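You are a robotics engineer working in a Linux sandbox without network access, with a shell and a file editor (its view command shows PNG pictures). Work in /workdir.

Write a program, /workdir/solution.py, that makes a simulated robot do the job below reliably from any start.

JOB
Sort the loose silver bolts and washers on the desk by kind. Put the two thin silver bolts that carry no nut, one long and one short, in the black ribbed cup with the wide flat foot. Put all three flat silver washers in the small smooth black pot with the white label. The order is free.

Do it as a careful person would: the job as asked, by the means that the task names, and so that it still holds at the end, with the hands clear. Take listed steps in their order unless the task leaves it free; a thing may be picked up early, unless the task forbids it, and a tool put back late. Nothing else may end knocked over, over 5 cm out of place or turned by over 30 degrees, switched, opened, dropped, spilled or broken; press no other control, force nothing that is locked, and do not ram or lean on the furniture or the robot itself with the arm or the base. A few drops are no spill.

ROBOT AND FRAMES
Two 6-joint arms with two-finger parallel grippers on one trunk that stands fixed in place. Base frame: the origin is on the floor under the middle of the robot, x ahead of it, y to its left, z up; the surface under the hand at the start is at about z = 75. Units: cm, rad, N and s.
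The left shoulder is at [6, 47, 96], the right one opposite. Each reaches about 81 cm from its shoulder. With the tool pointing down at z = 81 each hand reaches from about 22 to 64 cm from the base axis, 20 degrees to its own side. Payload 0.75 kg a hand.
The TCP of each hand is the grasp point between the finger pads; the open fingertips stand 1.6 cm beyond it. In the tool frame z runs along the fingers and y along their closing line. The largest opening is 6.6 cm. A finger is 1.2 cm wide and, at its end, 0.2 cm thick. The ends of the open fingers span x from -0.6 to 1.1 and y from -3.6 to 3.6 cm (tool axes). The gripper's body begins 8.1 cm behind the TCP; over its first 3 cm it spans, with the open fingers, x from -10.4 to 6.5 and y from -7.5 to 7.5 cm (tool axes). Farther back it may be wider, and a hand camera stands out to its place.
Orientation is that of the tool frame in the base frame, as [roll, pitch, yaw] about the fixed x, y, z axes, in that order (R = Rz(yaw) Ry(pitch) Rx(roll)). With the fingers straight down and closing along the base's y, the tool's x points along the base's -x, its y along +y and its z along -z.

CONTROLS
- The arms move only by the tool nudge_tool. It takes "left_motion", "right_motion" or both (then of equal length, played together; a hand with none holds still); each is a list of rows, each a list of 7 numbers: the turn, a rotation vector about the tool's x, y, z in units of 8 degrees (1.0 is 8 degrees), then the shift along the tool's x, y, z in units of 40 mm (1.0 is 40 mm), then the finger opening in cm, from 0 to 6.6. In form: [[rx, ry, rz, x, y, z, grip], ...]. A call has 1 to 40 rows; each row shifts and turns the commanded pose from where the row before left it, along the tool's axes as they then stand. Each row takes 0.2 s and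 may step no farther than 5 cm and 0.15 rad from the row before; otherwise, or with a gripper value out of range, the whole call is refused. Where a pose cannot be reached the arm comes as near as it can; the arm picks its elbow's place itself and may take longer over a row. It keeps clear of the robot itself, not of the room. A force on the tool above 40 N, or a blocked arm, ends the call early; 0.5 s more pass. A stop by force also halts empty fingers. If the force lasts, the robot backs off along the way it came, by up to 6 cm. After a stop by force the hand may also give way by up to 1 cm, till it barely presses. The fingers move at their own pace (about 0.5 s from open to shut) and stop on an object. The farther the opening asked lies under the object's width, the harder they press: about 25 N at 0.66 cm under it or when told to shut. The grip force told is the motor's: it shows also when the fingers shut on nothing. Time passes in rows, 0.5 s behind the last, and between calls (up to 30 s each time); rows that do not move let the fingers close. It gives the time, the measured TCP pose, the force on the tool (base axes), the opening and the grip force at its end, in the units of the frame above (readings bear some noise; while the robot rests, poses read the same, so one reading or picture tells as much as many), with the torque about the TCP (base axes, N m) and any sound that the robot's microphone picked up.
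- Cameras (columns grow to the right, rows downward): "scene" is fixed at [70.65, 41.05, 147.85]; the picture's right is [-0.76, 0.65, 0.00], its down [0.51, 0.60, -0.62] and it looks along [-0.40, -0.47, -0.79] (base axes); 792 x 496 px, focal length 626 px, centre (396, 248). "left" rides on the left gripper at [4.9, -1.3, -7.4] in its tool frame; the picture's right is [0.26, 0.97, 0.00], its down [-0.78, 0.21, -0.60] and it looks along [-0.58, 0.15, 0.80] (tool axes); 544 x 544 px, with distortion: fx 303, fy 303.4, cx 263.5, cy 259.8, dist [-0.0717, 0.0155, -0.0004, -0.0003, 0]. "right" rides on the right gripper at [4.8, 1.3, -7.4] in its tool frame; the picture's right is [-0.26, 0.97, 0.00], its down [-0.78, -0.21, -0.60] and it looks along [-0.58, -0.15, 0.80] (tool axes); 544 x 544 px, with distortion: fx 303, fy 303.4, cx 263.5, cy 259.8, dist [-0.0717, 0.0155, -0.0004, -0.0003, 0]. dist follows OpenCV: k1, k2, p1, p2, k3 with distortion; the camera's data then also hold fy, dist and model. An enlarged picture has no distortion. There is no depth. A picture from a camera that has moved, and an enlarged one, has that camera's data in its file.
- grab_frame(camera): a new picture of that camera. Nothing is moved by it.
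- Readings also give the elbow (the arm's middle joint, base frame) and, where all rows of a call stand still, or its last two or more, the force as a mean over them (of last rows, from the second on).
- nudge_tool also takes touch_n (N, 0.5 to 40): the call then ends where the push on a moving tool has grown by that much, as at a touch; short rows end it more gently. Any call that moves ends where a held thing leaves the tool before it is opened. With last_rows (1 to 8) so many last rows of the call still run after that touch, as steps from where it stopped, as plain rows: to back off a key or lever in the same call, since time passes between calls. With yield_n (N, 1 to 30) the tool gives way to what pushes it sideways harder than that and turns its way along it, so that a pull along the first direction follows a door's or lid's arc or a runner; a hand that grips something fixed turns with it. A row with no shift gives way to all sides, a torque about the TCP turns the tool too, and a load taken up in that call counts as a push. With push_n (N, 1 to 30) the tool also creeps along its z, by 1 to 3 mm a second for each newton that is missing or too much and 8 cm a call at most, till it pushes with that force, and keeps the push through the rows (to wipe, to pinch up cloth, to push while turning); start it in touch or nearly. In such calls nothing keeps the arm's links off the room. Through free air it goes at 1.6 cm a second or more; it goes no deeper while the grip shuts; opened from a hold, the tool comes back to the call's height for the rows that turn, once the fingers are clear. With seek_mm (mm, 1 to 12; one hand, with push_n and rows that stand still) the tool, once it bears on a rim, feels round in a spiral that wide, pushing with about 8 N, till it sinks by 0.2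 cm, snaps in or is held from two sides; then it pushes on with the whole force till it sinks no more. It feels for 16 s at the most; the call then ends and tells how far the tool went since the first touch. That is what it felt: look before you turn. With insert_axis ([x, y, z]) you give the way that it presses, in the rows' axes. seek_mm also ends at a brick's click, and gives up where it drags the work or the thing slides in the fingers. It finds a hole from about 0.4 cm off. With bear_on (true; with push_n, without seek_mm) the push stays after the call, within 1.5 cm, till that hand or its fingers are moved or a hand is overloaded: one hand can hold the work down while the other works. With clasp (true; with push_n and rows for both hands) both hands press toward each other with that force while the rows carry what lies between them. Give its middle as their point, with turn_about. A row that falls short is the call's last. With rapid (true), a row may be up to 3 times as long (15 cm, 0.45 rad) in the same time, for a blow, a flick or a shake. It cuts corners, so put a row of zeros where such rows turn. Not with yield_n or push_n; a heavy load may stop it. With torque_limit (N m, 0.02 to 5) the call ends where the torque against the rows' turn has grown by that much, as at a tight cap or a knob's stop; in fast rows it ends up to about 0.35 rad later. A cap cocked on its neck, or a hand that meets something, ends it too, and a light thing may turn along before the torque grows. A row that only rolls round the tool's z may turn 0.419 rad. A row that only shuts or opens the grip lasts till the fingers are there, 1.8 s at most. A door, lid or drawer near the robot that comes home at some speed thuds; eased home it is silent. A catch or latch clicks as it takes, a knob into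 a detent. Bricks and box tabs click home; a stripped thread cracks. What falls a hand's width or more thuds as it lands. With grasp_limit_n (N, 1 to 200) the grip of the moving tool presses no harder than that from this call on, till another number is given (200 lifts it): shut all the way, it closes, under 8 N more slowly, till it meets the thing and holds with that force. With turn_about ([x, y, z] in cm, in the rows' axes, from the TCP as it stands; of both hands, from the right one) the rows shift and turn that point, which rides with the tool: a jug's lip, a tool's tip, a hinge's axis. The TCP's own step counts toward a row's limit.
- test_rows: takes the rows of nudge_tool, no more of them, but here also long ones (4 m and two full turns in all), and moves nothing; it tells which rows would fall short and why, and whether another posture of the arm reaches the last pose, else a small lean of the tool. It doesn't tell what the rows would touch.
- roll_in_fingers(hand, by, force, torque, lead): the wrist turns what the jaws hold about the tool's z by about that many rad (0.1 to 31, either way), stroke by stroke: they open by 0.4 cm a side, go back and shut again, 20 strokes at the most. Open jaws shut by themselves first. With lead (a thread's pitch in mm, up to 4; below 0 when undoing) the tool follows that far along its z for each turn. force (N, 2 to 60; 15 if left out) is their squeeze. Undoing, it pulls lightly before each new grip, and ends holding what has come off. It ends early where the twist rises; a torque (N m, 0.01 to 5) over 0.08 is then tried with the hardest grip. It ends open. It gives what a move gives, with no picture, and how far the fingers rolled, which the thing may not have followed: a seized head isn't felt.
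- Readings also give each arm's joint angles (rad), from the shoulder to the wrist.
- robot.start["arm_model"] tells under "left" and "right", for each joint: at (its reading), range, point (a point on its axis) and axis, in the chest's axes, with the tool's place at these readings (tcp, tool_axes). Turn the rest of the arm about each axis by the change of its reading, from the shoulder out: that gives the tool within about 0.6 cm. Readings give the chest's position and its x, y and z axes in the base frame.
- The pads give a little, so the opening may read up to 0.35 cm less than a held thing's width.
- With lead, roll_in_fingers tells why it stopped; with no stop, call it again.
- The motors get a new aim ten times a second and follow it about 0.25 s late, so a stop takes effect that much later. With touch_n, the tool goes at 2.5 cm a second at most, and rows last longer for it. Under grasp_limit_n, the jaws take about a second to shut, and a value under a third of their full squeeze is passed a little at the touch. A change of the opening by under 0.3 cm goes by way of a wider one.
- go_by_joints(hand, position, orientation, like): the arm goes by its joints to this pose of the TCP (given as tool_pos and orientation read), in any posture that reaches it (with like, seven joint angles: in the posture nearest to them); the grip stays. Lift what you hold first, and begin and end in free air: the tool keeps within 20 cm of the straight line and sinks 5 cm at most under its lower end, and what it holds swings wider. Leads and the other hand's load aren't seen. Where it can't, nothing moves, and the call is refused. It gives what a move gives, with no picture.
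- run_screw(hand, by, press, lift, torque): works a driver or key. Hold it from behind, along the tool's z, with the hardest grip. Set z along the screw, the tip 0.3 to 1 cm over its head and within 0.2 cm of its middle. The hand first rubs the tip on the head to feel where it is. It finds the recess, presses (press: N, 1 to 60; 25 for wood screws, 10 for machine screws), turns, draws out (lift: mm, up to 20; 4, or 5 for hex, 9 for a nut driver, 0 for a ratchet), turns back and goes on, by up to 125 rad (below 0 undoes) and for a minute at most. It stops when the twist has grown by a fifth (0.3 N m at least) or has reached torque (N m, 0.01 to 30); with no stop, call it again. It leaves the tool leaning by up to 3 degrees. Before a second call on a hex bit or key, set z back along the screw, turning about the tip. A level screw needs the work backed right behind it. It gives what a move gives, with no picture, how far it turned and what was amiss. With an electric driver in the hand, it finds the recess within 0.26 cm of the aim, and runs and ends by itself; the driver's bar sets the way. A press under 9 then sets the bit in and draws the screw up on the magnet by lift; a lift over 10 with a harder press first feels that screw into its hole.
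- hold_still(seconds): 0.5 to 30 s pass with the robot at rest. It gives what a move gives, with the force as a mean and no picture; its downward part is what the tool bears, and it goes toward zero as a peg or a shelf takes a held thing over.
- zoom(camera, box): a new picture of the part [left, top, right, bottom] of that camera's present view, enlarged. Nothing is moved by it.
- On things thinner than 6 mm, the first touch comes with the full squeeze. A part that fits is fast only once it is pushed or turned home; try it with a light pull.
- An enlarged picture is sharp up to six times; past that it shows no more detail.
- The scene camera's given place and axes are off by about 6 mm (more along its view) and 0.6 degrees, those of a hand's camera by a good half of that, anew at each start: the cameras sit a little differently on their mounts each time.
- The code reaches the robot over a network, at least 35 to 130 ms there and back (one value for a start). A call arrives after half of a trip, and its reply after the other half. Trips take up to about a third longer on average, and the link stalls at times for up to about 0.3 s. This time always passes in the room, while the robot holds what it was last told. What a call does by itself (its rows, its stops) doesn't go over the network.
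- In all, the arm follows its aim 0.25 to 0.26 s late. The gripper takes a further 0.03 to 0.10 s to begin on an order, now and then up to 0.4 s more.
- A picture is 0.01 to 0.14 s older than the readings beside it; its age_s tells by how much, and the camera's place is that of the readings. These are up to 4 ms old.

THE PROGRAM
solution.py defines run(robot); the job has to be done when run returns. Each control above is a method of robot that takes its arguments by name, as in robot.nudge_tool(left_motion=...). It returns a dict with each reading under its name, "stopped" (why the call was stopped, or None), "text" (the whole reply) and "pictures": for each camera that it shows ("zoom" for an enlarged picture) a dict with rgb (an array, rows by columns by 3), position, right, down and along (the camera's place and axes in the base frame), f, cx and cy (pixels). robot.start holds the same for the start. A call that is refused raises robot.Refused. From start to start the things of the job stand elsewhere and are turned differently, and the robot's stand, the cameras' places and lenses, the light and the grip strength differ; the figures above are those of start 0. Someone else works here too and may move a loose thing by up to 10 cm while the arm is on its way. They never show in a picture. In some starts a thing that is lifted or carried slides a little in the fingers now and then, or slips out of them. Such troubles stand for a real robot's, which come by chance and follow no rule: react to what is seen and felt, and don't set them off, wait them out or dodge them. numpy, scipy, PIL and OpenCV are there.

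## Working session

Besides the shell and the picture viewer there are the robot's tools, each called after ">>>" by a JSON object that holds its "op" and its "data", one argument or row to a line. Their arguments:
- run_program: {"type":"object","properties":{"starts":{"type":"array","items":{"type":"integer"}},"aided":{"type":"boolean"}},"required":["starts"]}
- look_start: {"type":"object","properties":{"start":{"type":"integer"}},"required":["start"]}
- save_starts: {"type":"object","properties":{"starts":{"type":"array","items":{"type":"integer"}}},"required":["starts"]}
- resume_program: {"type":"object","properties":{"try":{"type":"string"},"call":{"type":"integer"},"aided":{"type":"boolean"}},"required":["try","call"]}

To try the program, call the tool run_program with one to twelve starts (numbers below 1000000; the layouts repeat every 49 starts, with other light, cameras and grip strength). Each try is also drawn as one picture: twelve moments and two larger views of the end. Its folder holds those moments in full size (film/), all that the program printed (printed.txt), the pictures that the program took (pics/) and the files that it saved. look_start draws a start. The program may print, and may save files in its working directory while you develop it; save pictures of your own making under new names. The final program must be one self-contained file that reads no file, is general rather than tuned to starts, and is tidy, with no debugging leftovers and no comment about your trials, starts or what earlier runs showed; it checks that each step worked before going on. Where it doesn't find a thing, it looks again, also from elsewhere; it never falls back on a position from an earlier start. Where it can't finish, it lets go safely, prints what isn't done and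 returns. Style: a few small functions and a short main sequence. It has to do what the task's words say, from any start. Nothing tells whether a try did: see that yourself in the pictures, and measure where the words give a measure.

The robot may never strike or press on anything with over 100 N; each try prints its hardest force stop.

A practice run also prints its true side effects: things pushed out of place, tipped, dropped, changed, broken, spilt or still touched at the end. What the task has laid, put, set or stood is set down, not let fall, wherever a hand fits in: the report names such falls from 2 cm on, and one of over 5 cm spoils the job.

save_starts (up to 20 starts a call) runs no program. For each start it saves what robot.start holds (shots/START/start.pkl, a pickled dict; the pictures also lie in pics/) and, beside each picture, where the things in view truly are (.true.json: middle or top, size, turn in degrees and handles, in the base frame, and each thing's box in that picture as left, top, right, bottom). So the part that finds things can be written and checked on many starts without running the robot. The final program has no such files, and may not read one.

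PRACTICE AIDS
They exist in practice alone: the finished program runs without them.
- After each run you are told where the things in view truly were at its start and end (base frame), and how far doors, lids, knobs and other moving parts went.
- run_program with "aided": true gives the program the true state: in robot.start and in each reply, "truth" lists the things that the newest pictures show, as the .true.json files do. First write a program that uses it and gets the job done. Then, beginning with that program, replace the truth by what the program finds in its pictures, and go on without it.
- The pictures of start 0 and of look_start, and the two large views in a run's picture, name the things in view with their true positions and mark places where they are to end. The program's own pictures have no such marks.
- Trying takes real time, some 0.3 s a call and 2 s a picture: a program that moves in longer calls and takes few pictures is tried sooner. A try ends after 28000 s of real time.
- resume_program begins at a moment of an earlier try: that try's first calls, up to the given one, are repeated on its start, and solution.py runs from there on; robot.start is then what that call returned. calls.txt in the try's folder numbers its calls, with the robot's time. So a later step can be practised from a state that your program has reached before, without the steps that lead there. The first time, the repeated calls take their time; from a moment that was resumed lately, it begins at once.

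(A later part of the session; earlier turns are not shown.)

View /workdir/runs/020_start15/film.png

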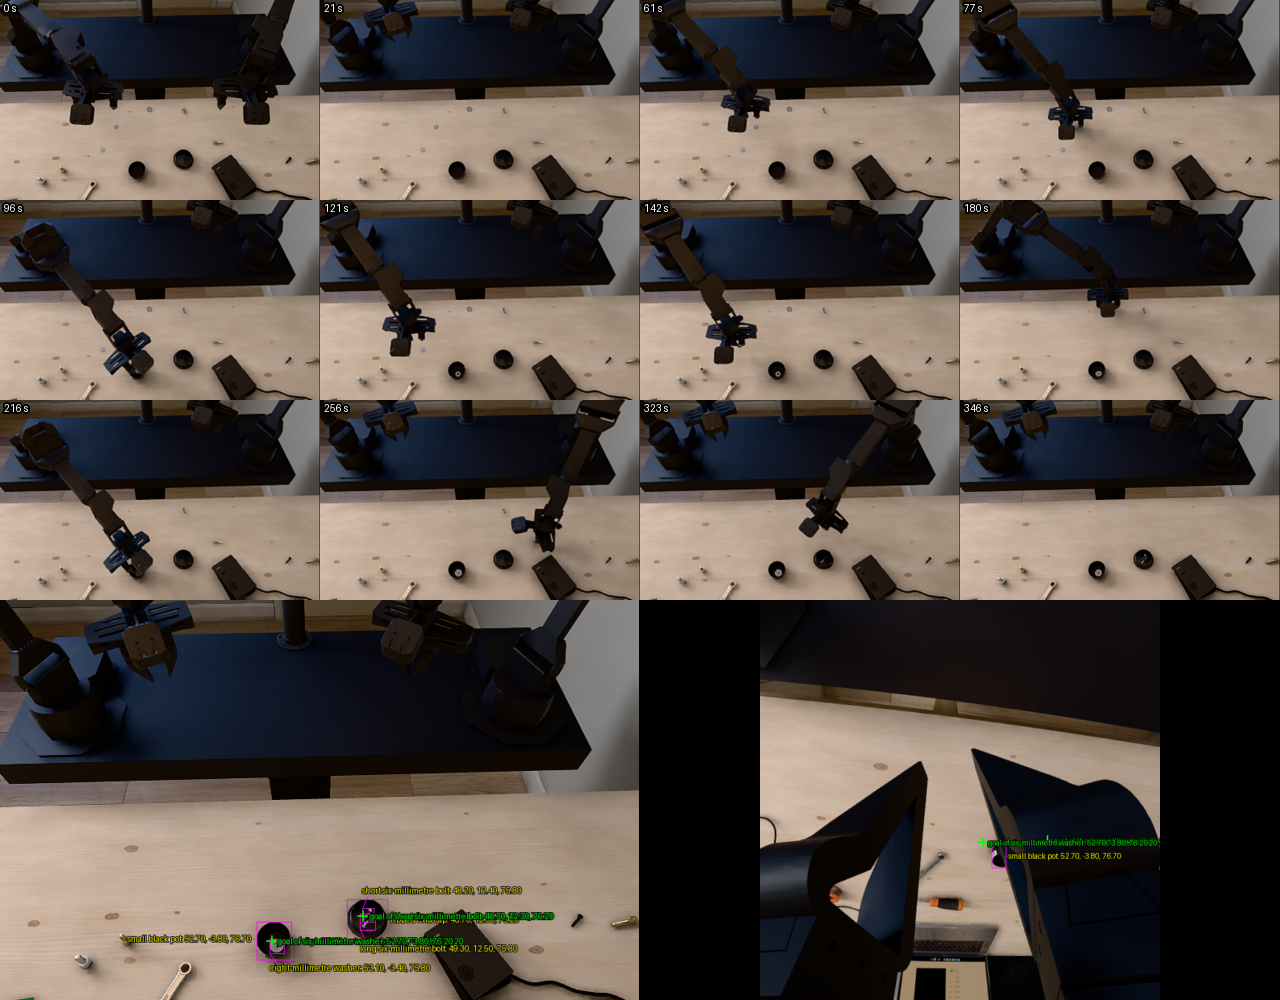

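```bash
cd /workdir && cat build.sh && wc -l src/*.py && cat src/p1.py
```

```text
#!/bin/bash
cd /workdir
cat src/p1.py src/p2.py src/p3.py src/p4.py > dev/sol.py
if [ "$1" = final ]; then cp dev/sol.py solution.py; else cat dev/sol.py src/dbg.py > solution.py; fi
[ "$1" = spy ] && echo "SPY = True" >> solution.py
python3 -c "import solution" && wc -l solution.py
   55 src/dbg.py
   57 src/exp1.py
   19 src/exp2.py
    7 src/exp3.py
   10 src/exp4.py
   25 src/exp5.py
  342 src/p1.py
  151 src/p2.py
  201 src/p3.py
  301 src/p4.py
 1168 total
"""Sort the two loose bolts into the ribbed cup and the three washers into the pot.

The scene camera maps the desk's wood grain and finds the things by their outlines.
The arm's readings are too rough for parts this small, so each hand matches its own
picture to that map to learn where its fingertips truly are. Lengths are in cm.
"""
from collections import Counter, namedtuple
from contextlib import suppress
from functools import cached_property
from itertools import product

import cv2
import numpy as np
from scipy.ndimage import map_coordinates
from scipy.optimize import minimize
from scipy.spatial.transform import Rotation

DESK = 75.0
WORK_AREA = np.array([[18.0, -38.5], [74.0, 38.5]])
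MAP_AREA = np.array([[14.0, -56.0], [90.0, 56.0]])
MAP_CELL = 0.05
ROUNDS, TRIES = 16, 4  # fresh looks at the desk in all, and attempts at one place
SPREAD = np.array([0.05, 0.05, 0.05, 1.0, 1.0, 0.7])  # usual error of a read pose: turn, then shift

Thing = namedtuple("Thing", "kind place yaw score", defaults=(0.0, 0.0))


# ---------------------------------------------------------------- geometry

def turn(vector):
    return Rotation.from_rotvec(vector).as_matrix()


def frame(axes, origin):
    return np.block([[axes, np.reshape(origin, (3, 1))], [np.zeros(3), 1.0]])


def offset(pose, change):
    """The pose turned in place by change[:3] and shifted by change[3:], in base axes."""
    return frame(turn(change[:3]) @ pose[:3, :3], pose[:3, 3] + change[3:])


def between(start, end):
    """The change for which offset(start, change) is end."""
    spin = Rotation.from_matrix(end[:3, :3] @ start[:3, :3].T).as_rotvec()
    return np.r_[spin, end[:3, 3] - start[:3, 3]]


def transform(pose, points):
    return points @ pose[:3, :3].T + pose[:3, 3]


def apart(one, other):
    """Distance as seen from above."""
    return np.linalg.norm((one - other)[..., :2], axis=-1)


# ---------------------------------------------------------------- shapes

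def turned(*profile, sides=40):
    """Corners of a convex body of revolution, from (radius, height) pairs."""
    angles = np.arange(sides) * 2 * np.pi / sides
    return np.array([[r * np.cos(a), r * np.sin(a), z] for r, z in profile for a in angles])


# pieces: convex bodies; holes: inner outlines; outline, inside, around: what the edges and the
# cues within and around them add to a fit's score; sure: the least score to be believed.
Kind = namedtuple("Kind", "pieces outline inside around sure holes", defaults=[()])


def washer(radius, bore, height):
    return Kind([turned((radius, 0), (radius, height))], 0.8, dict(grey=0.3, tint=-0.15),
                dict(grey=-0.3, detail=-0.2, busy=-0.25), 0.5, [turned((bore, height))])


def bolt(length):
    lying = frame(turn([0, 0.2 / length, 0])[:, [1, 2, 0]], [0.2 - length / 2, 0, 0.5])
    head, shank = turned((0.575, -0.4), (0.575, 0), sides=6), turned((0.29, 0), (0.29, length), sides=16)
    return Kind([transform(lying, head), transform(lying, shank)], 0.8,
                dict(detail=0.2, busy=0.15, tint=-0.3, dark=-0.25), dict(grey=-0.4, detail=-0.2, busy=-0.15), 0.45)


def nutted_bolt(nut, shank, height, **colour):
    return Kind([turned((nut, 0), (nut, 0.47 * height)), turned((shank, 0), (shank, height))],
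                0.7, dict(detail=0.2, busy=0.15, dark=-0.1, **colour), dict(busy=-0.35), 0.55)


def vessel(*pieces):
    return Kind(pieces, 0.7, dict(dark=0.3, tint=-0.4), dict(dark=-0.3), 0.56)


def finger(side, length):
    """Corners of a finger's last stretch, from the middle of its tip's gripping edge."""
    return np.array([[x, side * y, -s] for s in (0, length)
                     for x in (-0.49 - 0.4 * s, 0.49 + 0.21 * s) for y in (0.09 * s, 0.13 + 0.465 * s)])


KINDS = {
    "small washer": washer(0.9, 0.32, 0.16),
    "large washer": washer(1.2, 0.42, 0.2),
    "short bolt": bolt(2.0),
    "long bolt": bolt(3.0),
    "thin post": nutted_bolt(0.72, 0.4, 3.5, tint=0.1, grey=-0.4),
    "thick post": nutted_bolt(0.94, 0.5, 4.3, grey=0.05),
    "spanner ring": washer(1.0, 0.72, 0.6),
    "pot": vessel(turned((1.9, 0), (2.4, 0.4), (2.6, 1.2), (2.75, 3.5))),
    "cup": vessel(turned((3.55, 0), (3.55, 0.3)), turned((2.95, 0.3), (2.9, 2.4))),
}
VESSELS, WASHERS, BOLTS = ("pot", "cup"), ("small washer", "large washer"), ("short bolt", "long bolt")
SMALL = [kind for kind in KINDS if kind not in VESSELS]


def extent(kind):
    """The radius and the height of a thing of this kind."""
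    corners = np.vstack(KINDS[kind].pieces)
    return apart(corners, 0).max(), corners[:, 2].max()


# ---------------------------------------------------------------- pictures

def blur(image, sigma):
    return cv2.GaussianBlur(image.astype(np.float32), (0, 0), sigma)


def grow(mask, radius):
    size = 2 * int(round(radius)) + 1
    return cv2.dilate(mask.astype(np.uint8), cv2.getStructuringElement(cv2.MORPH_ELLIPSE, (size, size))) > 0


def ramp(image, low, high):
    return np.clip((image - low) / (high - low), 0, 1).astype(np.float32)


def open_ground(marks):
    """The wide stretches of a picture that are free of these marks."""
    _, labels, stats, _ = cv2.connectedComponentsWithStats(np.uint8(~grow(marks, 1)), connectivity=4)
    return grow((stats[:, cv2.CC_STAT_AREA] > 0.03 * marks.size)[labels] & (labels > 0), 2)


def local_mean(image, mask, size):
    """The mean of the masked pixels around each pixel."""
    weight = mask.astype(np.float32)
    box = lambda a: cv2.blur(cv2.blur(a, (size, size)), (size, size))
    return (box(image * weight) + 1e-3 * np.median(image[mask])) / (box(weight) + 1e-3)


class View:
    """A picture with its camera's pose."""

    def __init__(self, picture, pose=None):
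        self.picture, self.rgb = picture, picture["rgb"].astype(np.float32)
        axes = Rotation.from_matrix(np.c_[picture["right"], picture["down"], picture["along"]]).as_matrix()
        self.pose = frame(axes, picture["position"]) if pose is None else pose
        self.focal = np.array([picture["f"], picture.get("fy", picture["f"])])
        self.centre = np.array([picture["cx"], picture["cy"]]) - 0.5
        self.size, self.hidden = np.array(self.rgb.shape[1::-1]), np.zeros(self.rgb.shape[:2], bool)

    @property
    def eye(self):
        return self.pose[:3, 3]

    def _bulge(self, xy):
        k1, k2 = self.picture.get("dist", (0, 0))[:2]
        r2 = np.minimum((xy ** 2).sum(-1, keepdims=True), 4)
        return 1 + k1 * r2 + k2 * r2 ** 2

    def pixels(self, points):
        seen = (points - self.eye) @ self.pose[:3, :3]
        xy = seen[..., :2] / np.maximum(seen[..., 2:], 0.05)
        return self.centre + self.focal * xy * self._bulge(xy)

    def rays(self, pixels):
        xy = bent = (pixels - self.centre) / self.focal
        for _ in range(5):
            xy = bent / self._bulge(xy)
        return xy @ self.pose[:3, :2].T + self.pose[:3, 2]

    def on_desk(self, rays):
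        return self.eye + rays * (DESK - self.eye[2]) / np.minimum(rays[..., 2:], -1e-3)

    def scale(self, place):
        """Pixels to a cm at that place."""
        return self.focal[0] / np.linalg.norm(place - self.eye)

    def shows(self, pixels, beyond=0):
        return ((pixels >= -beyond) & (pixels <= self.size - 1 + beyond)).all(-1)

    def sees(self, pieces):
        pixels = self.pixels(np.vstack(pieces))
        return self.shows(pixels, -3).all() and self.hidden[tuple(pixels.astype(int).T[::-1])].mean() < 0.2

    def hide(self, pieces, border):
        """Leave out what these convex bodies cover."""
        outlines = [self.pixels(piece).clip(-2 * self.size, 3 * self.size) for piece in pieces]
        self.hidden |= grow(silhouette(outlines, self.size) > 0, border)
        for cue in self.cues.values():
            cue[self.hidden] = 0

    @cached_property
    def cues(self):
        """Per pixel: the direction of edges (as cos and sin of twice the angle), and how it differs from wood."""
        log = np.log(self.rgb + 20)
        light = log.mean(-1)
        detail = np.sqrt(blur((blur(light, 0.7) - blur(light, 1.5)) ** 2, 1))
        bright = light >= np.percentile(light, 90) - 0.7
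        detail /= np.median(detail[bright]) + 3e-4
        wood = bright & (detail < 2)
        du, dv = (cv2.Sobel(blur(log, 1), cv2.CV_32F, *order, scale=1 / 8) for order in ((1, 0), (0, 1)))
        power = (du ** 2 + dv ** 2).mean(-1)
        power += 6 * np.median(power[wood]) + 0.007 ** 2
        hues = [blur(log @ np.float32(mix), 1) for mix in ((-1, 0, 1), (-0.2, 0.4, -0.2))]
        light, blue, green = (image - local_mean(image, wood, 71) for image in [light] + hues)
        dark, tint = ramp(-light, 0.7, 1.1), ramp(np.maximum(-blur(blue, 1.5), blur(green, 1.5)), 0.01, 0.07)
        return dict(cos=(du ** 2 - dv ** 2).mean(-1) / power, sin=(2 * du * dv).mean(-1) / power,
                    grey=ramp(blue, 0.015, 0.075) * (1 - dark), tint=tint,
                    detail=ramp(detail, 2, 6), dark=dark, busy=1 - np.float32(open_ground((detail > 3) | (dark > 0.5))))


def crop(image, corner, size):
    """The part of the image from corner (column, row) on, with zeros beyond its border."""
    return cv2.warpAffine(image, np.c_[np.eye(2), -np.asarray(corner, float)], tuple(map(int, size)),
                          flags=cv2.INTER_NEAREST)


def share(weights):
    return weights / (weights.sum() + 1e-9)


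def silhouette(pieces, size):
    """A smooth mask of convex pieces given in pixels."""
    mask = np.zeros(4 * size[::-1], np.uint8)
    for piece in pieces:
        cv2.fillConvexPoly(mask, cv2.convexHull(np.rint(4 * piece + 1.5).astype(np.int32)), 255)
    return cv2.resize(mask, None, fx=0.25, fy=0.25, interpolation=cv2.INTER_AREA) / 255


def stencil(view, kind, pose):
    """The weights of the cues round this kind at this pose, and the corner from which they apply."""
    pieces = [view.pixels(transform(pose, piece)).clip(-view.size / 2, 1.5 * view.size) for piece in kind.pieces]
    scale = min(view.scale(pose[:3, 3]), 60)
    gap, band = 2 + 0.1 * scale, 3 + 0.45 * scale
    corner = np.floor(np.vstack(pieces).min(0) - band).astype(int)
    size = np.ceil(np.vstack(pieces).max(0) + band).astype(int) + 1 - corner
    body = silhouette([piece - corner for piece in pieces], size)
    away = cv2.distanceTransform((body < 0.5).astype(np.uint8), cv2.DIST_L2, 3)
    spread = np.linalg.norm(np.indices(body.shape).T - size / 2, axis=-1).T
    around = ((away > gap) & (away < band)) * spread ** 2  # beyond its ends counts most
    holes = silhouette([view.pixels(transform(pose, hole)) - corner for hole in kind.holes], size)
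    dv, du = np.gradient(blur(body - 1.6 * holes, 0.6))
    slope, angle = np.hypot(du, dv), 2 * np.arctan2(dv, du)
    cos, sin = np.cos(angle), np.sin(angle)
    slope /= 1.05 * slope.sum() + cos * (cos * slope).sum() + sin * (sin * slope).sum() + 1e-9  # so do the ends
    weights = Counter(cos=kind.outline * cos * share(slope), sin=kind.outline * sin * share(slope))
    for area, cues in ((body - holes, kind.inside), (around, kind.around)):
        weights.update({name: weight * share(area) for name, weight in cues.items()})
    return weights, corner, size


def slide(view, kind, pose, reach):
    """Scores of the kind's stencil at all shifts up to reach pixels; the middle one is no shift."""
    weights, corner, size = stencil(view, kind, pose)
    return sum(cv2.matchTemplate(crop(view.cues[name], corner - reach, size + 2 * reach), np.float32(weight), cv2.TM_CCORR)
               for name, weight in weights.items())


def match(view, kind, pose, reach):
    """The best score within reach pixels of the pose, and the ray to the origin's place there."""
    _, score, _, peak = cv2.minMaxLoc(slide(view, kind, pose, reach))
    return score, view.rays(view.pixels(pose[:3, 3]) + peak - reach)


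def refit(view, thing, reach, swing=0.26):
    """The thing fitted to the picture within reach of its place and swing of its yaw."""
    for step in (0.26, 0.08, 0.025):
        pixels = int(reach * view.scale(thing.place)) + 2
        yaws = thing.yaw + np.arange(-swing, swing + 1e-6, step) if thing.kind in BOLTS else [0.0]
        fits = [(*match(view, KINDS[thing.kind], frame(turn([0, 0, yaw]), thing.place), pixels), yaw) for yaw in yaws]
        score, ray, yaw = max(fits, key=lambda fit: fit[0])
        thing, reach, swing = Thing(thing.kind, view.on_desk(ray), yaw, score), min(reach, 0.6), 0.62 * step
        if score < 0.2:
            break
    return thing


def within(area, points):
    return ((points[..., :2] >= area[0]) & (points[..., :2] <= area[1])).all(-1)


def margin(thing):
    return thing.score - KINDS[thing.kind].sure


def best(things):
    return max(things, key=lambda thing: thing.score)


def bodies(thing):
    return [transform(frame(turn([0, 0, thing.yaw]), thing.place), piece) for piece in KINDS[thing.kind].pieces]


def identify(view, part, reach):
    """The best fit near the part, among the kinds that look like it and either way round."""
    guesses = product(BOLTS, (0, np.pi)) if part.kind in BOLTS else product(WASHERS, (0,))
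    return best(refit(view, Thing(kind, part.place, part.yaw + flip), reach) for kind, flip in guesses)


def find_vessels(views):
    """The pot and the cup that together fit best; fewer where they don't show."""
    places = np.array([[x, y, DESK] for x, y in product(*(np.arange(*span, 7) + 3.5 for span in WORK_AREA.T))])
    fits = [refit(view, Thing(kind, place), 5) for view in views
            for kind, place in product(VESSELS, places[view.shows(view.pixels(places), 40)])]
    fits = [fit for fit in fits if margin(fit) > 0]
    pairs = [[one, other] for one, other in product(fits, fits)
             if one.kind < other.kind and apart(one.place, other.place) > 4]
    return max(pairs + [[fit] for fit in fits], key=lambda found: sum(map(margin, found)), default=[])


def spots(view):
    """Places on the open desk where edges of all directions meet."""
    edges = np.dstack([view.cues["cos"], view.cues["sin"]]) * view.cues["detail"][..., None]
    mixed = blur(np.linalg.norm(edges, axis=-1), 10) - np.linalg.norm(blur(edges, 10), axis=-1)
    peaks = (mixed >= cv2.dilate(mixed, np.ones((25, 25)))) & (mixed > 0.07) & (blur(view.cues["busy"], 35) < 0.65)
    places = view.on_desk(view.rays(np.argwhere(peaks)[:, ::-1]))
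    return [place for place in places if within(WORK_AREA, place) and view.scale(place) > 9]


def find_small(views, vessels):
    """Each small thing outside the vessels, once; what a better fit covers can't be a second thing."""
    def claim(thing):
        for view in views:
            view.hide(bodies(thing), 4)

    for vessel in vessels:
        claim(vessel)
    fits = [(refit(view, Thing(kind, place), 0.9 + 0.6 * max(extent(kind)), np.pi), view)
            for view in views for place, kind in product(spots(view), SMALL)]
    found = []
    for fit, view in sorted(fits, key=lambda pair: -pair[0].score):
        if margin(fit) > 0 and view.sees(bodies(fit)) and all(apart(fit.place, other.place) > 1.3 for other in found):
            found.append(fit)
            claim(fit)
    return found
```

```bash
cd /workdir && cat src/p2.py src/p3.py
```

```text
# ---------------------------------------------------------------- where a hand truly is

def fingers(opening, length):
    """The corners of both fingers, from the point between their tips."""
    return [finger(side, length) + [0, side * opening / 2, 0] for side in (-1, 1)]


class HandView(View):
    """A hand camera's picture; tip is the pose of the point between the fingertips."""

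    def __init__(self, picture, tip, mount, opening):
        super().__init__(picture, mount)
        self.hide(fingers(opening, 5), 4)
        self.mount = mount
        self.put(tip)

    def put(self, tip):
        self.tip, self.pose = tip, tip @ self.mount

    def effect(self, points):
        """How many map cells each desk point shifts by for each unit of SPREAD, and of the map's skew."""
        rays, away = points - self.eye, points - self.tip[:3, 3]
        moves = [np.cross(change[:3], away) + change[3:] for change in np.diag(SPREAD)]
        shifts = [(move - rays * move[:, 2:] / rays[:, 2:])[:, :2] for move in moves]
        return np.stack(shifts + [0.01 * away[:, 1::-1], [0, 0.01] * away[:, :2]], -1) / MAP_CELL


def measure_mount(picture, mount, opening):
    """The camera's true pose on the hand, from the fingertips in its picture, and whether they showed."""
    tips = [np.array([0, side * opening / 2, 0]) for side in (-1, 1)]
    shapes = [Kind([finger(side, 2.5)], 0.7, dict(dark=0.3), {}, 0.5) for side in (-1, 1)]
    view = View(picture, mount)
    for reach in (80, 8):
        scores, rays = zip(*(match(view, shape, frame(np.eye(3), tip), reach) for shape, tip in zip(shapes, tips)))
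        across = [np.eye(3) - np.outer(ray, ray) / (ray @ ray) for ray in rays]
        view.pose = frame(mount[:3, :3], np.linalg.solve(sum(across), across[0] @ tips[0] + across[1] @ tips[1]))
    miss = np.linalg.norm(across[0] @ (tips[0] - view.eye))
    return (view.pose, True) if min(scores) > shapes[0].sure and miss < 0.1 else (mount, False)


def wood_grain(view):
    """The grain in a view, laid out in map cells: first cell, desk points, grain, valid cells."""
    far = np.sqrt(view.focal[0] * max(view.eye[2] - DESK, 1) / 7)
    border = view.on_desk(view.rays(np.array(list(product((0, 0.5, 1), repeat=2))) * view.size))[:, :2]
    border = border.clip(view.eye[:2] - far, view.eye[:2] + far).clip(*MAP_AREA)
    first, last = ((np.array([border.min(0), border.max(0)]) - MAP_AREA[0]) / MAP_CELL).astype(int)
    cells = np.moveaxis(np.mgrid[first[0]:last[0] + 1, first[1]:last[1] + 1], 0, -1)
    points = np.insert(MAP_AREA[0] + cells * MAP_CELL, 2, DESK, axis=-1)
    pixels = view.pixels(points).astype(np.float32)
    log = np.log(view.rgb + 5) @ np.float32([0.2, 0.3, 0.5])
    light = cv2.remap(log, pixels, None, cv2.INTER_LINEAR, borderMode=cv2.BORDER_REPLICATE)
    seen = view.shows(pixels) & (np.linalg.norm(points - view.eye, axis=-1) < far)
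    edges = np.abs(blur(light, 1) - blur(light, 2.5)) > 0.025
    valid = ~grow(~seen | edges | (light < np.percentile(log, 90) - 0.9), 6)
    grain = (cv2.GaussianBlur(light, (0, 0), sigmaX=2.0, sigmaY=1.1) - blur(light, 4)) * valid
    strength = np.sqrt(blur(grain ** 2, 10) / (blur(valid, 10) + 1e-3) + 0.002 ** 2)
    return first, points, grain / strength, valid


class DeskMap:
    """The desk's wood grain as seen from straight above."""

    def __init__(self):
        shape = (np.ptp(MAP_AREA, axis=0) / MAP_CELL).astype(int) + 2
        self.grain, self.known = np.zeros(shape, np.float32), np.zeros(shape, np.uint8)

    def add(self, view):
        first, _, grain, valid = wood_grain(view)
        window = tuple(slice(start, start + size) for start, size in zip(first, grain.shape))
        new = valid & (self.known[window] == 0)
        self.grain[window][new], self.known[window][new] = grain[new], 1

    def bare(self, place):
        """The share of the desk round the place that has shown as bare wood."""
        return crop(self.known, ((place[:2] - 3 - MAP_AREA[0]) / MAP_CELL)[::-1], [6 / MAP_CELL] * 2).mean()

    def locate(self, view):
        """Move a hand's view to where its grain agrees with the map; False if it does nowhere."""
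        guess, fits = view.tip, []
        view.rounds = []
        for yaw in (0, -0.07, 0.07):
            view.put(offset(guess, np.array([0, 0, yaw, 0, 0, 0])))
            for _ in range(3):
                change, quality = self._align(view)
                view.rounds.append(round(quality, 2))
                view.put(offset(view.tip, change[:6] * SPREAD))
                fits.append((quality, view.tip))
                if quality < 0.25 or np.abs(change[:6]).max() < 0.3:
                    break
            quality, tip = max(fits, key=lambda fit: fit[0])
            if quality > 0.6:
                break
        view.quality = quality
        view.put(tip if quality > 0.45 else guess)
        return quality > 0.45

    def _align(self, view):
        first, points, grain, valid = wood_grain(view)
        valid &= crop(self.known, first[::-1], grain.shape[::-1]) > 0
        view.area = valid.sum() * MAP_CELL ** 2
        if valid.sum() * MAP_CELL ** 2 < 40:
            return np.zeros(8), 0.0
        change = self._vote(view, first, points[::2, ::2], grain[::2, ::2], valid[::2, ::2])
        stride = valid.sum() // 9000
        return self._polish(view, change, points[valid][::stride], grain[valid][::stride])

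    def _vote(self, view, first, points, grain, valid, size=32, reach=36):
        """Slide patches of the view over the map; the change of pose that suits most of them."""
        corners = [(i, j) for i, j in product(*(range(0, extent - size, 24) for extent in grain.shape))
                   if valid[i:i + size, j:j + size].mean() > 0.4]
        if len(corners) < 5:
            return np.zeros(8)
        under = crop(self.grain, first[::-1] - 2 * reach, 2 * np.add(grain.shape[::-1], 2 * reach))[::2, ::2]
        wide = size + 2 * reach
        scores = np.array([cv2.matchTemplate(under[i:i + wide, j:j + wide], grain[i:i + size, j:j + size],
                                             cv2.TM_CCORR) for i, j in corners]) / size ** 2
        peaks = np.array([np.unravel_index(score.argmax(), score.shape) for score in scores]) - reach
        effect = view.effect(points[tuple(np.transpose(corners) + size // 2)]) / 2

        def votes(changes):
            i, j = (np.rint(changes @ effect.transpose(1, 2, 0)).astype(int) + reach).clip(0, 2 * reach)
            return scores[np.arange(len(corners)), i, j].mean(1) - 0.001 * (changes ** 2).sum(1)

        trusted = effect * [[1.7], [0.05]]  # a peak is sharp across the grain and vague along it
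        random, odds = np.random.default_rng(0), np.maximum(scores.max((1, 2)), 1e-3) ** 3
        drawn = random.choice(len(corners), (3000, 5), p=odds / odds.sum())
        changes = np.linalg.solve(np.einsum("nki,nkj->nij", trusted, effect)[drawn].sum(1) + np.eye(8),
                                  np.einsum("nki,nk->ni", trusted, peaks)[drawn].sum(1)[..., None])[..., 0]
        changes[0] = 0
        for _ in range(25):
            best = changes[np.argsort(-votes(changes))[:150]]
            one, two, three = random.choice(best, (3, 450))
            changes = np.vstack([best, one + 0.5 * (two - three)])
        return changes[0]

    def _polish(self, view, change, points, grain):
        """The change of pose refined on all of the grain, and how well that then correlates."""
        cells, effect = (points[:, :2] - MAP_AREA[0]) / MAP_CELL, view.effect(points)

        def mapped(change, aside=0.0):
            return map_coordinates(self.grain, (cells + effect @ change + aside).T, order=1, output=float)

        def cost(change):
            ahead, behind = (np.array([mapped(change, way * unit) * grain for unit in np.eye(2)]) for way in (0.5, -0.5))
            slope = np.einsum("kn,nki->i", ahead - behind, effect) / len(grain)
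            return 3e-4 * change @ change - (ahead + behind).mean() / 2, 6e-4 * change - slope

        change = minimize(cost, change, jac=True, method="L-BFGS-B", options={"maxfun": 50, "maxls": 5}).x
        return change, np.corrcoef(mapped(change), grain)[0, 1]


# ---------------------------------------------------------------- arms

TIP = frame(np.eye(3), [0.36, 0, 1.6])  # the point between the fingertips, from the TCP
DOWN = np.diag([-1.0, 1.0, -1.0])
HAND_LENGTH, WRIST_REACH = 21.6, 56.2
TRAVEL, CARRY = 7.5, 4.3  # fingertip heights over the desk: empty, and with a part
# How far friction and weight keep each joint from its command: turning down, turning up.
USUAL_LAG = np.array([[-0.005, -0.028, 0, -0.010, -0.004, -0.005, -0.003],
                      [0.005, 0.011, 0, 0.003, 0.004, 0.005, 0.003]])


class Trouble(Exception):
    """A step did not work."""


class Unfit(Trouble):
    """There was no part to be picked up at a place."""


def shifted(pose, shift):
    return offset(pose, np.r_[0, 0, 0, shift])


def at_height(pose, height):
    return shifted(pose, [0, 0, DESK + height - pose[2, 3]])


class Chain:
    """An arm's geometry."""

    def __init__(self, start, side):
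        model = start["arm_model"][side]
        self.axes, self.points, self.zero = (np.array(model[key]) for key in ("axis", "point", "at"))
        self.chest = frame(np.transpose(start["chest axes"]), start["chest position"])
        self.end = frame(Rotation.from_matrix(np.transpose(model["tool_axes"])).as_matrix(), model["tcp"]) @ TIP
        self.shoulder = transform(self.chest, self.points[1])

    def pose(self, joints):
        """The fingertips' pose at these joint angles, and how it changes with each of them."""
        pose, lines = self.chest, []
        for axis, point, angle in zip(self.axes, self.points, joints - self.zero):
            lines.append((pose[:3, :3] @ axis, transform(pose, point)))
            spin = turn(angle * axis)
            pose = pose @ frame(spin, point - spin @ point)
        pose = pose @ self.end
        return pose, np.transpose([np.r_[axis, np.cross(axis, pose[:3, 3] - point)] for axis, point in lines])

    def solve(self, goal, joints):
        """The joint angles for a goal near the pose of the given ones."""
        for _ in range(3):
            pose, slopes = self.pose(joints)
            joints = joints + np.linalg.lstsq(slopes, between(pose, goal), rcond=None)[0].clip(-0.2, 0.2)
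        return joints


class Arm:
    """One arm. Poses are those of the point between the fingertips."""

    def __init__(self, robot, side, desk):
        self.robot, self.side, self.desk = robot, side, desk
        self.chain = Chain(robot.start, side)
        self.outward = np.sign(self.chain.shoulder[1])
        self.restart(robot.start)
        self.opening, self.lag, self.ways = 4.0, USUAL_LAG.copy(), np.zeros(7, int)
        self.bias = np.zeros(6)  # from the read pose to the true one
        self.felt = 0.0  # how much lower the fingertips have proved to be than the pictures tell
        self.mount = np.linalg.inv(self.reading) @ View(robot.start["pictures"][side]).pose
        self.calibrated = False
        self.rest = self._resting_pose(View(robot.start["pictures"]["scene"]).eye)
        self.load = None  # the part held, and the pose in which it was gripped
        self.other = None

    @property
    def tip(self):
        return offset(self.reading, self.bias)

    def _resting_pose(self, eye):
        """A pose high up in which the hand hides little of the desk from that eye."""
        sights = np.array([[x, y, DESK] for x, y in product(range(22, 63, 5), range(-30, 31, 5))]) - eye
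        sights /= np.linalg.norm(sights, axis=-1, keepdims=True)

        def cost(place):
            hand = place + np.outer((5, 14, 23), (0, 0, 1)) - eye
            hidden = (np.linalg.norm(np.cross(hand[:, None], sights), axis=-1) < 8).any(0)
            return hidden.mean() + 0.002 * abs(place[1])

        place = min((np.array([x, y * self.outward, DESK + 27]) for x, y in ((17, 20), (36, 50), (30, 63))), key=cost)
        return frame(turn([0, 0, 0.42 * self.bearing(place)]) @ DOWN, place)

    def _read(self, reply):
        self.joints, self.width = np.array(reply[f"{self.side}_joint angles"]), reply[f"{self.side}_grip_width"]
        self.reading = self.chain.pose(self.joints)[0]

    def restart(self, reply):
        """Take the measured pose as the commanded one, as the robot does at a stop."""
        self._read(reply)
        self.command, self.lead = self.joints, np.zeros(7)

    def _motion(self, poses):
        tools = [pose @ np.linalg.inv(TIP) for pose in [self.chain.pose(self.command)[0]] + poses]
        steps = [between(np.eye(4), np.linalg.inv(before) @ after) for before, after in zip(tools, tools[1:])]
        rows = [np.r_[np.degrees(step[:3]) / 8, step[3:] / 4, self.opening].tolist() for step in steps]
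        return {f"{self.side}_motion": rows}

    def _play(self, commands):
        motion = self._motion([self.chain.pose(joints)[0] for joints in commands])
        reply = self.robot.nudge_tool(**motion, grasp_limit_n=12)
        self._read(reply)
        self.command = commands[-1]
        if reply["stopped"]:
            self.restart(reply)
            self.other.restart(reply)
            raise Trouble(f"the {self.side} arm {reply['stopped']}")

    def reaches(self, goal):
        return "short" not in self.robot.test_rows(**self._motion([offset(goal, -self.bias)]))["text"]

    def move(self, goal):
        """Ease straight to the goal, leading each joint by its lag."""
        change = between(self.reading, offset(goal, -self.bias))
        count = int(max(20 * np.linalg.norm(change[:3]), 0.7 * np.linalg.norm(change[3:]))) + 3
        shares = np.r_[0, 1e-5, 2e-5, np.sin(np.linspace(0, np.pi / 2, count)[1:]) ** 2]
        joints, commands = self.joints, []
        for share, gain in zip(shares[1:], np.diff(shares)):
            before, joints = joints, self.chain.solve(offset(self.reading, share * change), joints)
            self.ways = np.where(np.abs(joints - before) > 0.002 * gain, joints > before, self.ways)
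            self.lead = np.choose(self.ways, self.lag).clip(self.lead - 0.015, self.lead + 0.015)
            commands.append(joints + self.lead)
        for first in range(0, len(commands), 40):
            self._play(commands[first:first + 40])

    def settle(self, goal, tolerance):
        """Move to the goal until it is met, learning the joints' lag from each miss."""
        for _ in range(6):
            self.move(goal)
            shares = np.array([0.65 - 0.45 * self.ways, 0.2 + 0.45 * self.ways])
            self.lag += shares * (self.command - self.joints - self.lead)
            self.lag = self.lag.clip(USUAL_LAG - 0.045, USUAL_LAG + 0.045)
            miss = np.linalg.norm(between(self.tip, goal)[3:])
            if miss < tolerance:
                return
        if miss > tolerance + 0.4:
            raise Trouble(f"the {self.side} hand fell short")

    def touch_down(self, goal):
        """Sink at the goal until the desk holds the fingertips back, note their height, and ease off."""
        for depth in np.arange(-0.25, 1.9, 0.15):
            self.move(shifted(goal, [0, 0, -depth]))
            if depth > 0.1 and self.tip[2, 3] > goal[2, 3] - depth + 0.45:
                felt = np.clip(self.felt + self.tip[2, 3] - goal[2, 3], -0.3, 0.7)
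                self.bias[5], self.felt = self.bias[5] + self.felt - felt, felt
                eased = shifted(self.chain.pose(self.command)[0], [0, 0, 0.6])
                return self._play([self.chain.solve(eased, self.command)])
        raise Trouble(f"the {self.side} hand did not feel the desk")

    def grip(self, opening):
        self.opening = opening
        self._play([self.command] * 6)

    def bearing(self, place):
        return np.arctan2(*(place - self.chain.shoulder)[1::-1])

    def posture(self, place, twist=0.0, tilt=0.0):
        """The most upright pose in reach at the place, twisted about the fingers and tilted off the trunk."""
        facing = turn([0, tilt, 0]) @ turn([0, 0, self.bearing(place)])
        for angle in np.arange(0, 1.2, 0.01):
            pose = frame(facing @ turn([0, -angle, 0]) @ turn([0, 0, twist]) @ DOWN, place)
            wrist = transform(offset(pose, -self.bias), np.array([0, 0, -HAND_LENGTH]))
            if np.linalg.norm(wrist - self.chain.shoulder) < WRIST_REACH:
                break
        return pose

    def calibrate(self):
        """Learn how the camera sits on the hand, with the fingertips seen against the desk."""
        for x, y in ((38, 15), (38, 25), (46, 20), (32, 15)):
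            if not self.calibrated:
                self.grip(4.0)
                self.move(self.posture(np.array([x, y * self.outward, DESK + 18])))
                picture = self.robot.zoom(camera=self.side, box=[126, 70, 398, 342])["pictures"]["zoom"]
                self.mount, self.calibrated = measure_mount(picture, self.mount, self.width)
                self.park()

    def look(self):
        """A picture from the hand. Where it fits the desk's map, it also corrects the hand's pose."""
        picture = self.robot.grab_frame(camera=self.side)["pictures"][self.side]
        view = HandView(picture, self.tip, self.mount, self.width)
        if self.desk.locate(view):
            self.bias = between(self.reading, shifted(view.tip, [0, 0, -self.felt]))
            self.desk.add(view)
        return view

    def rise(self):
        if self.tip[2, 3] < DESK + TRAVEL - 1:
            self.move(at_height(self.tip, TRAVEL))

    def park(self):
        self.rise()
        if apart(self.reading[:3, 3], self.rest[:3, 3]) > 4:
            self.move(offset(self.rest, self.bias))
```

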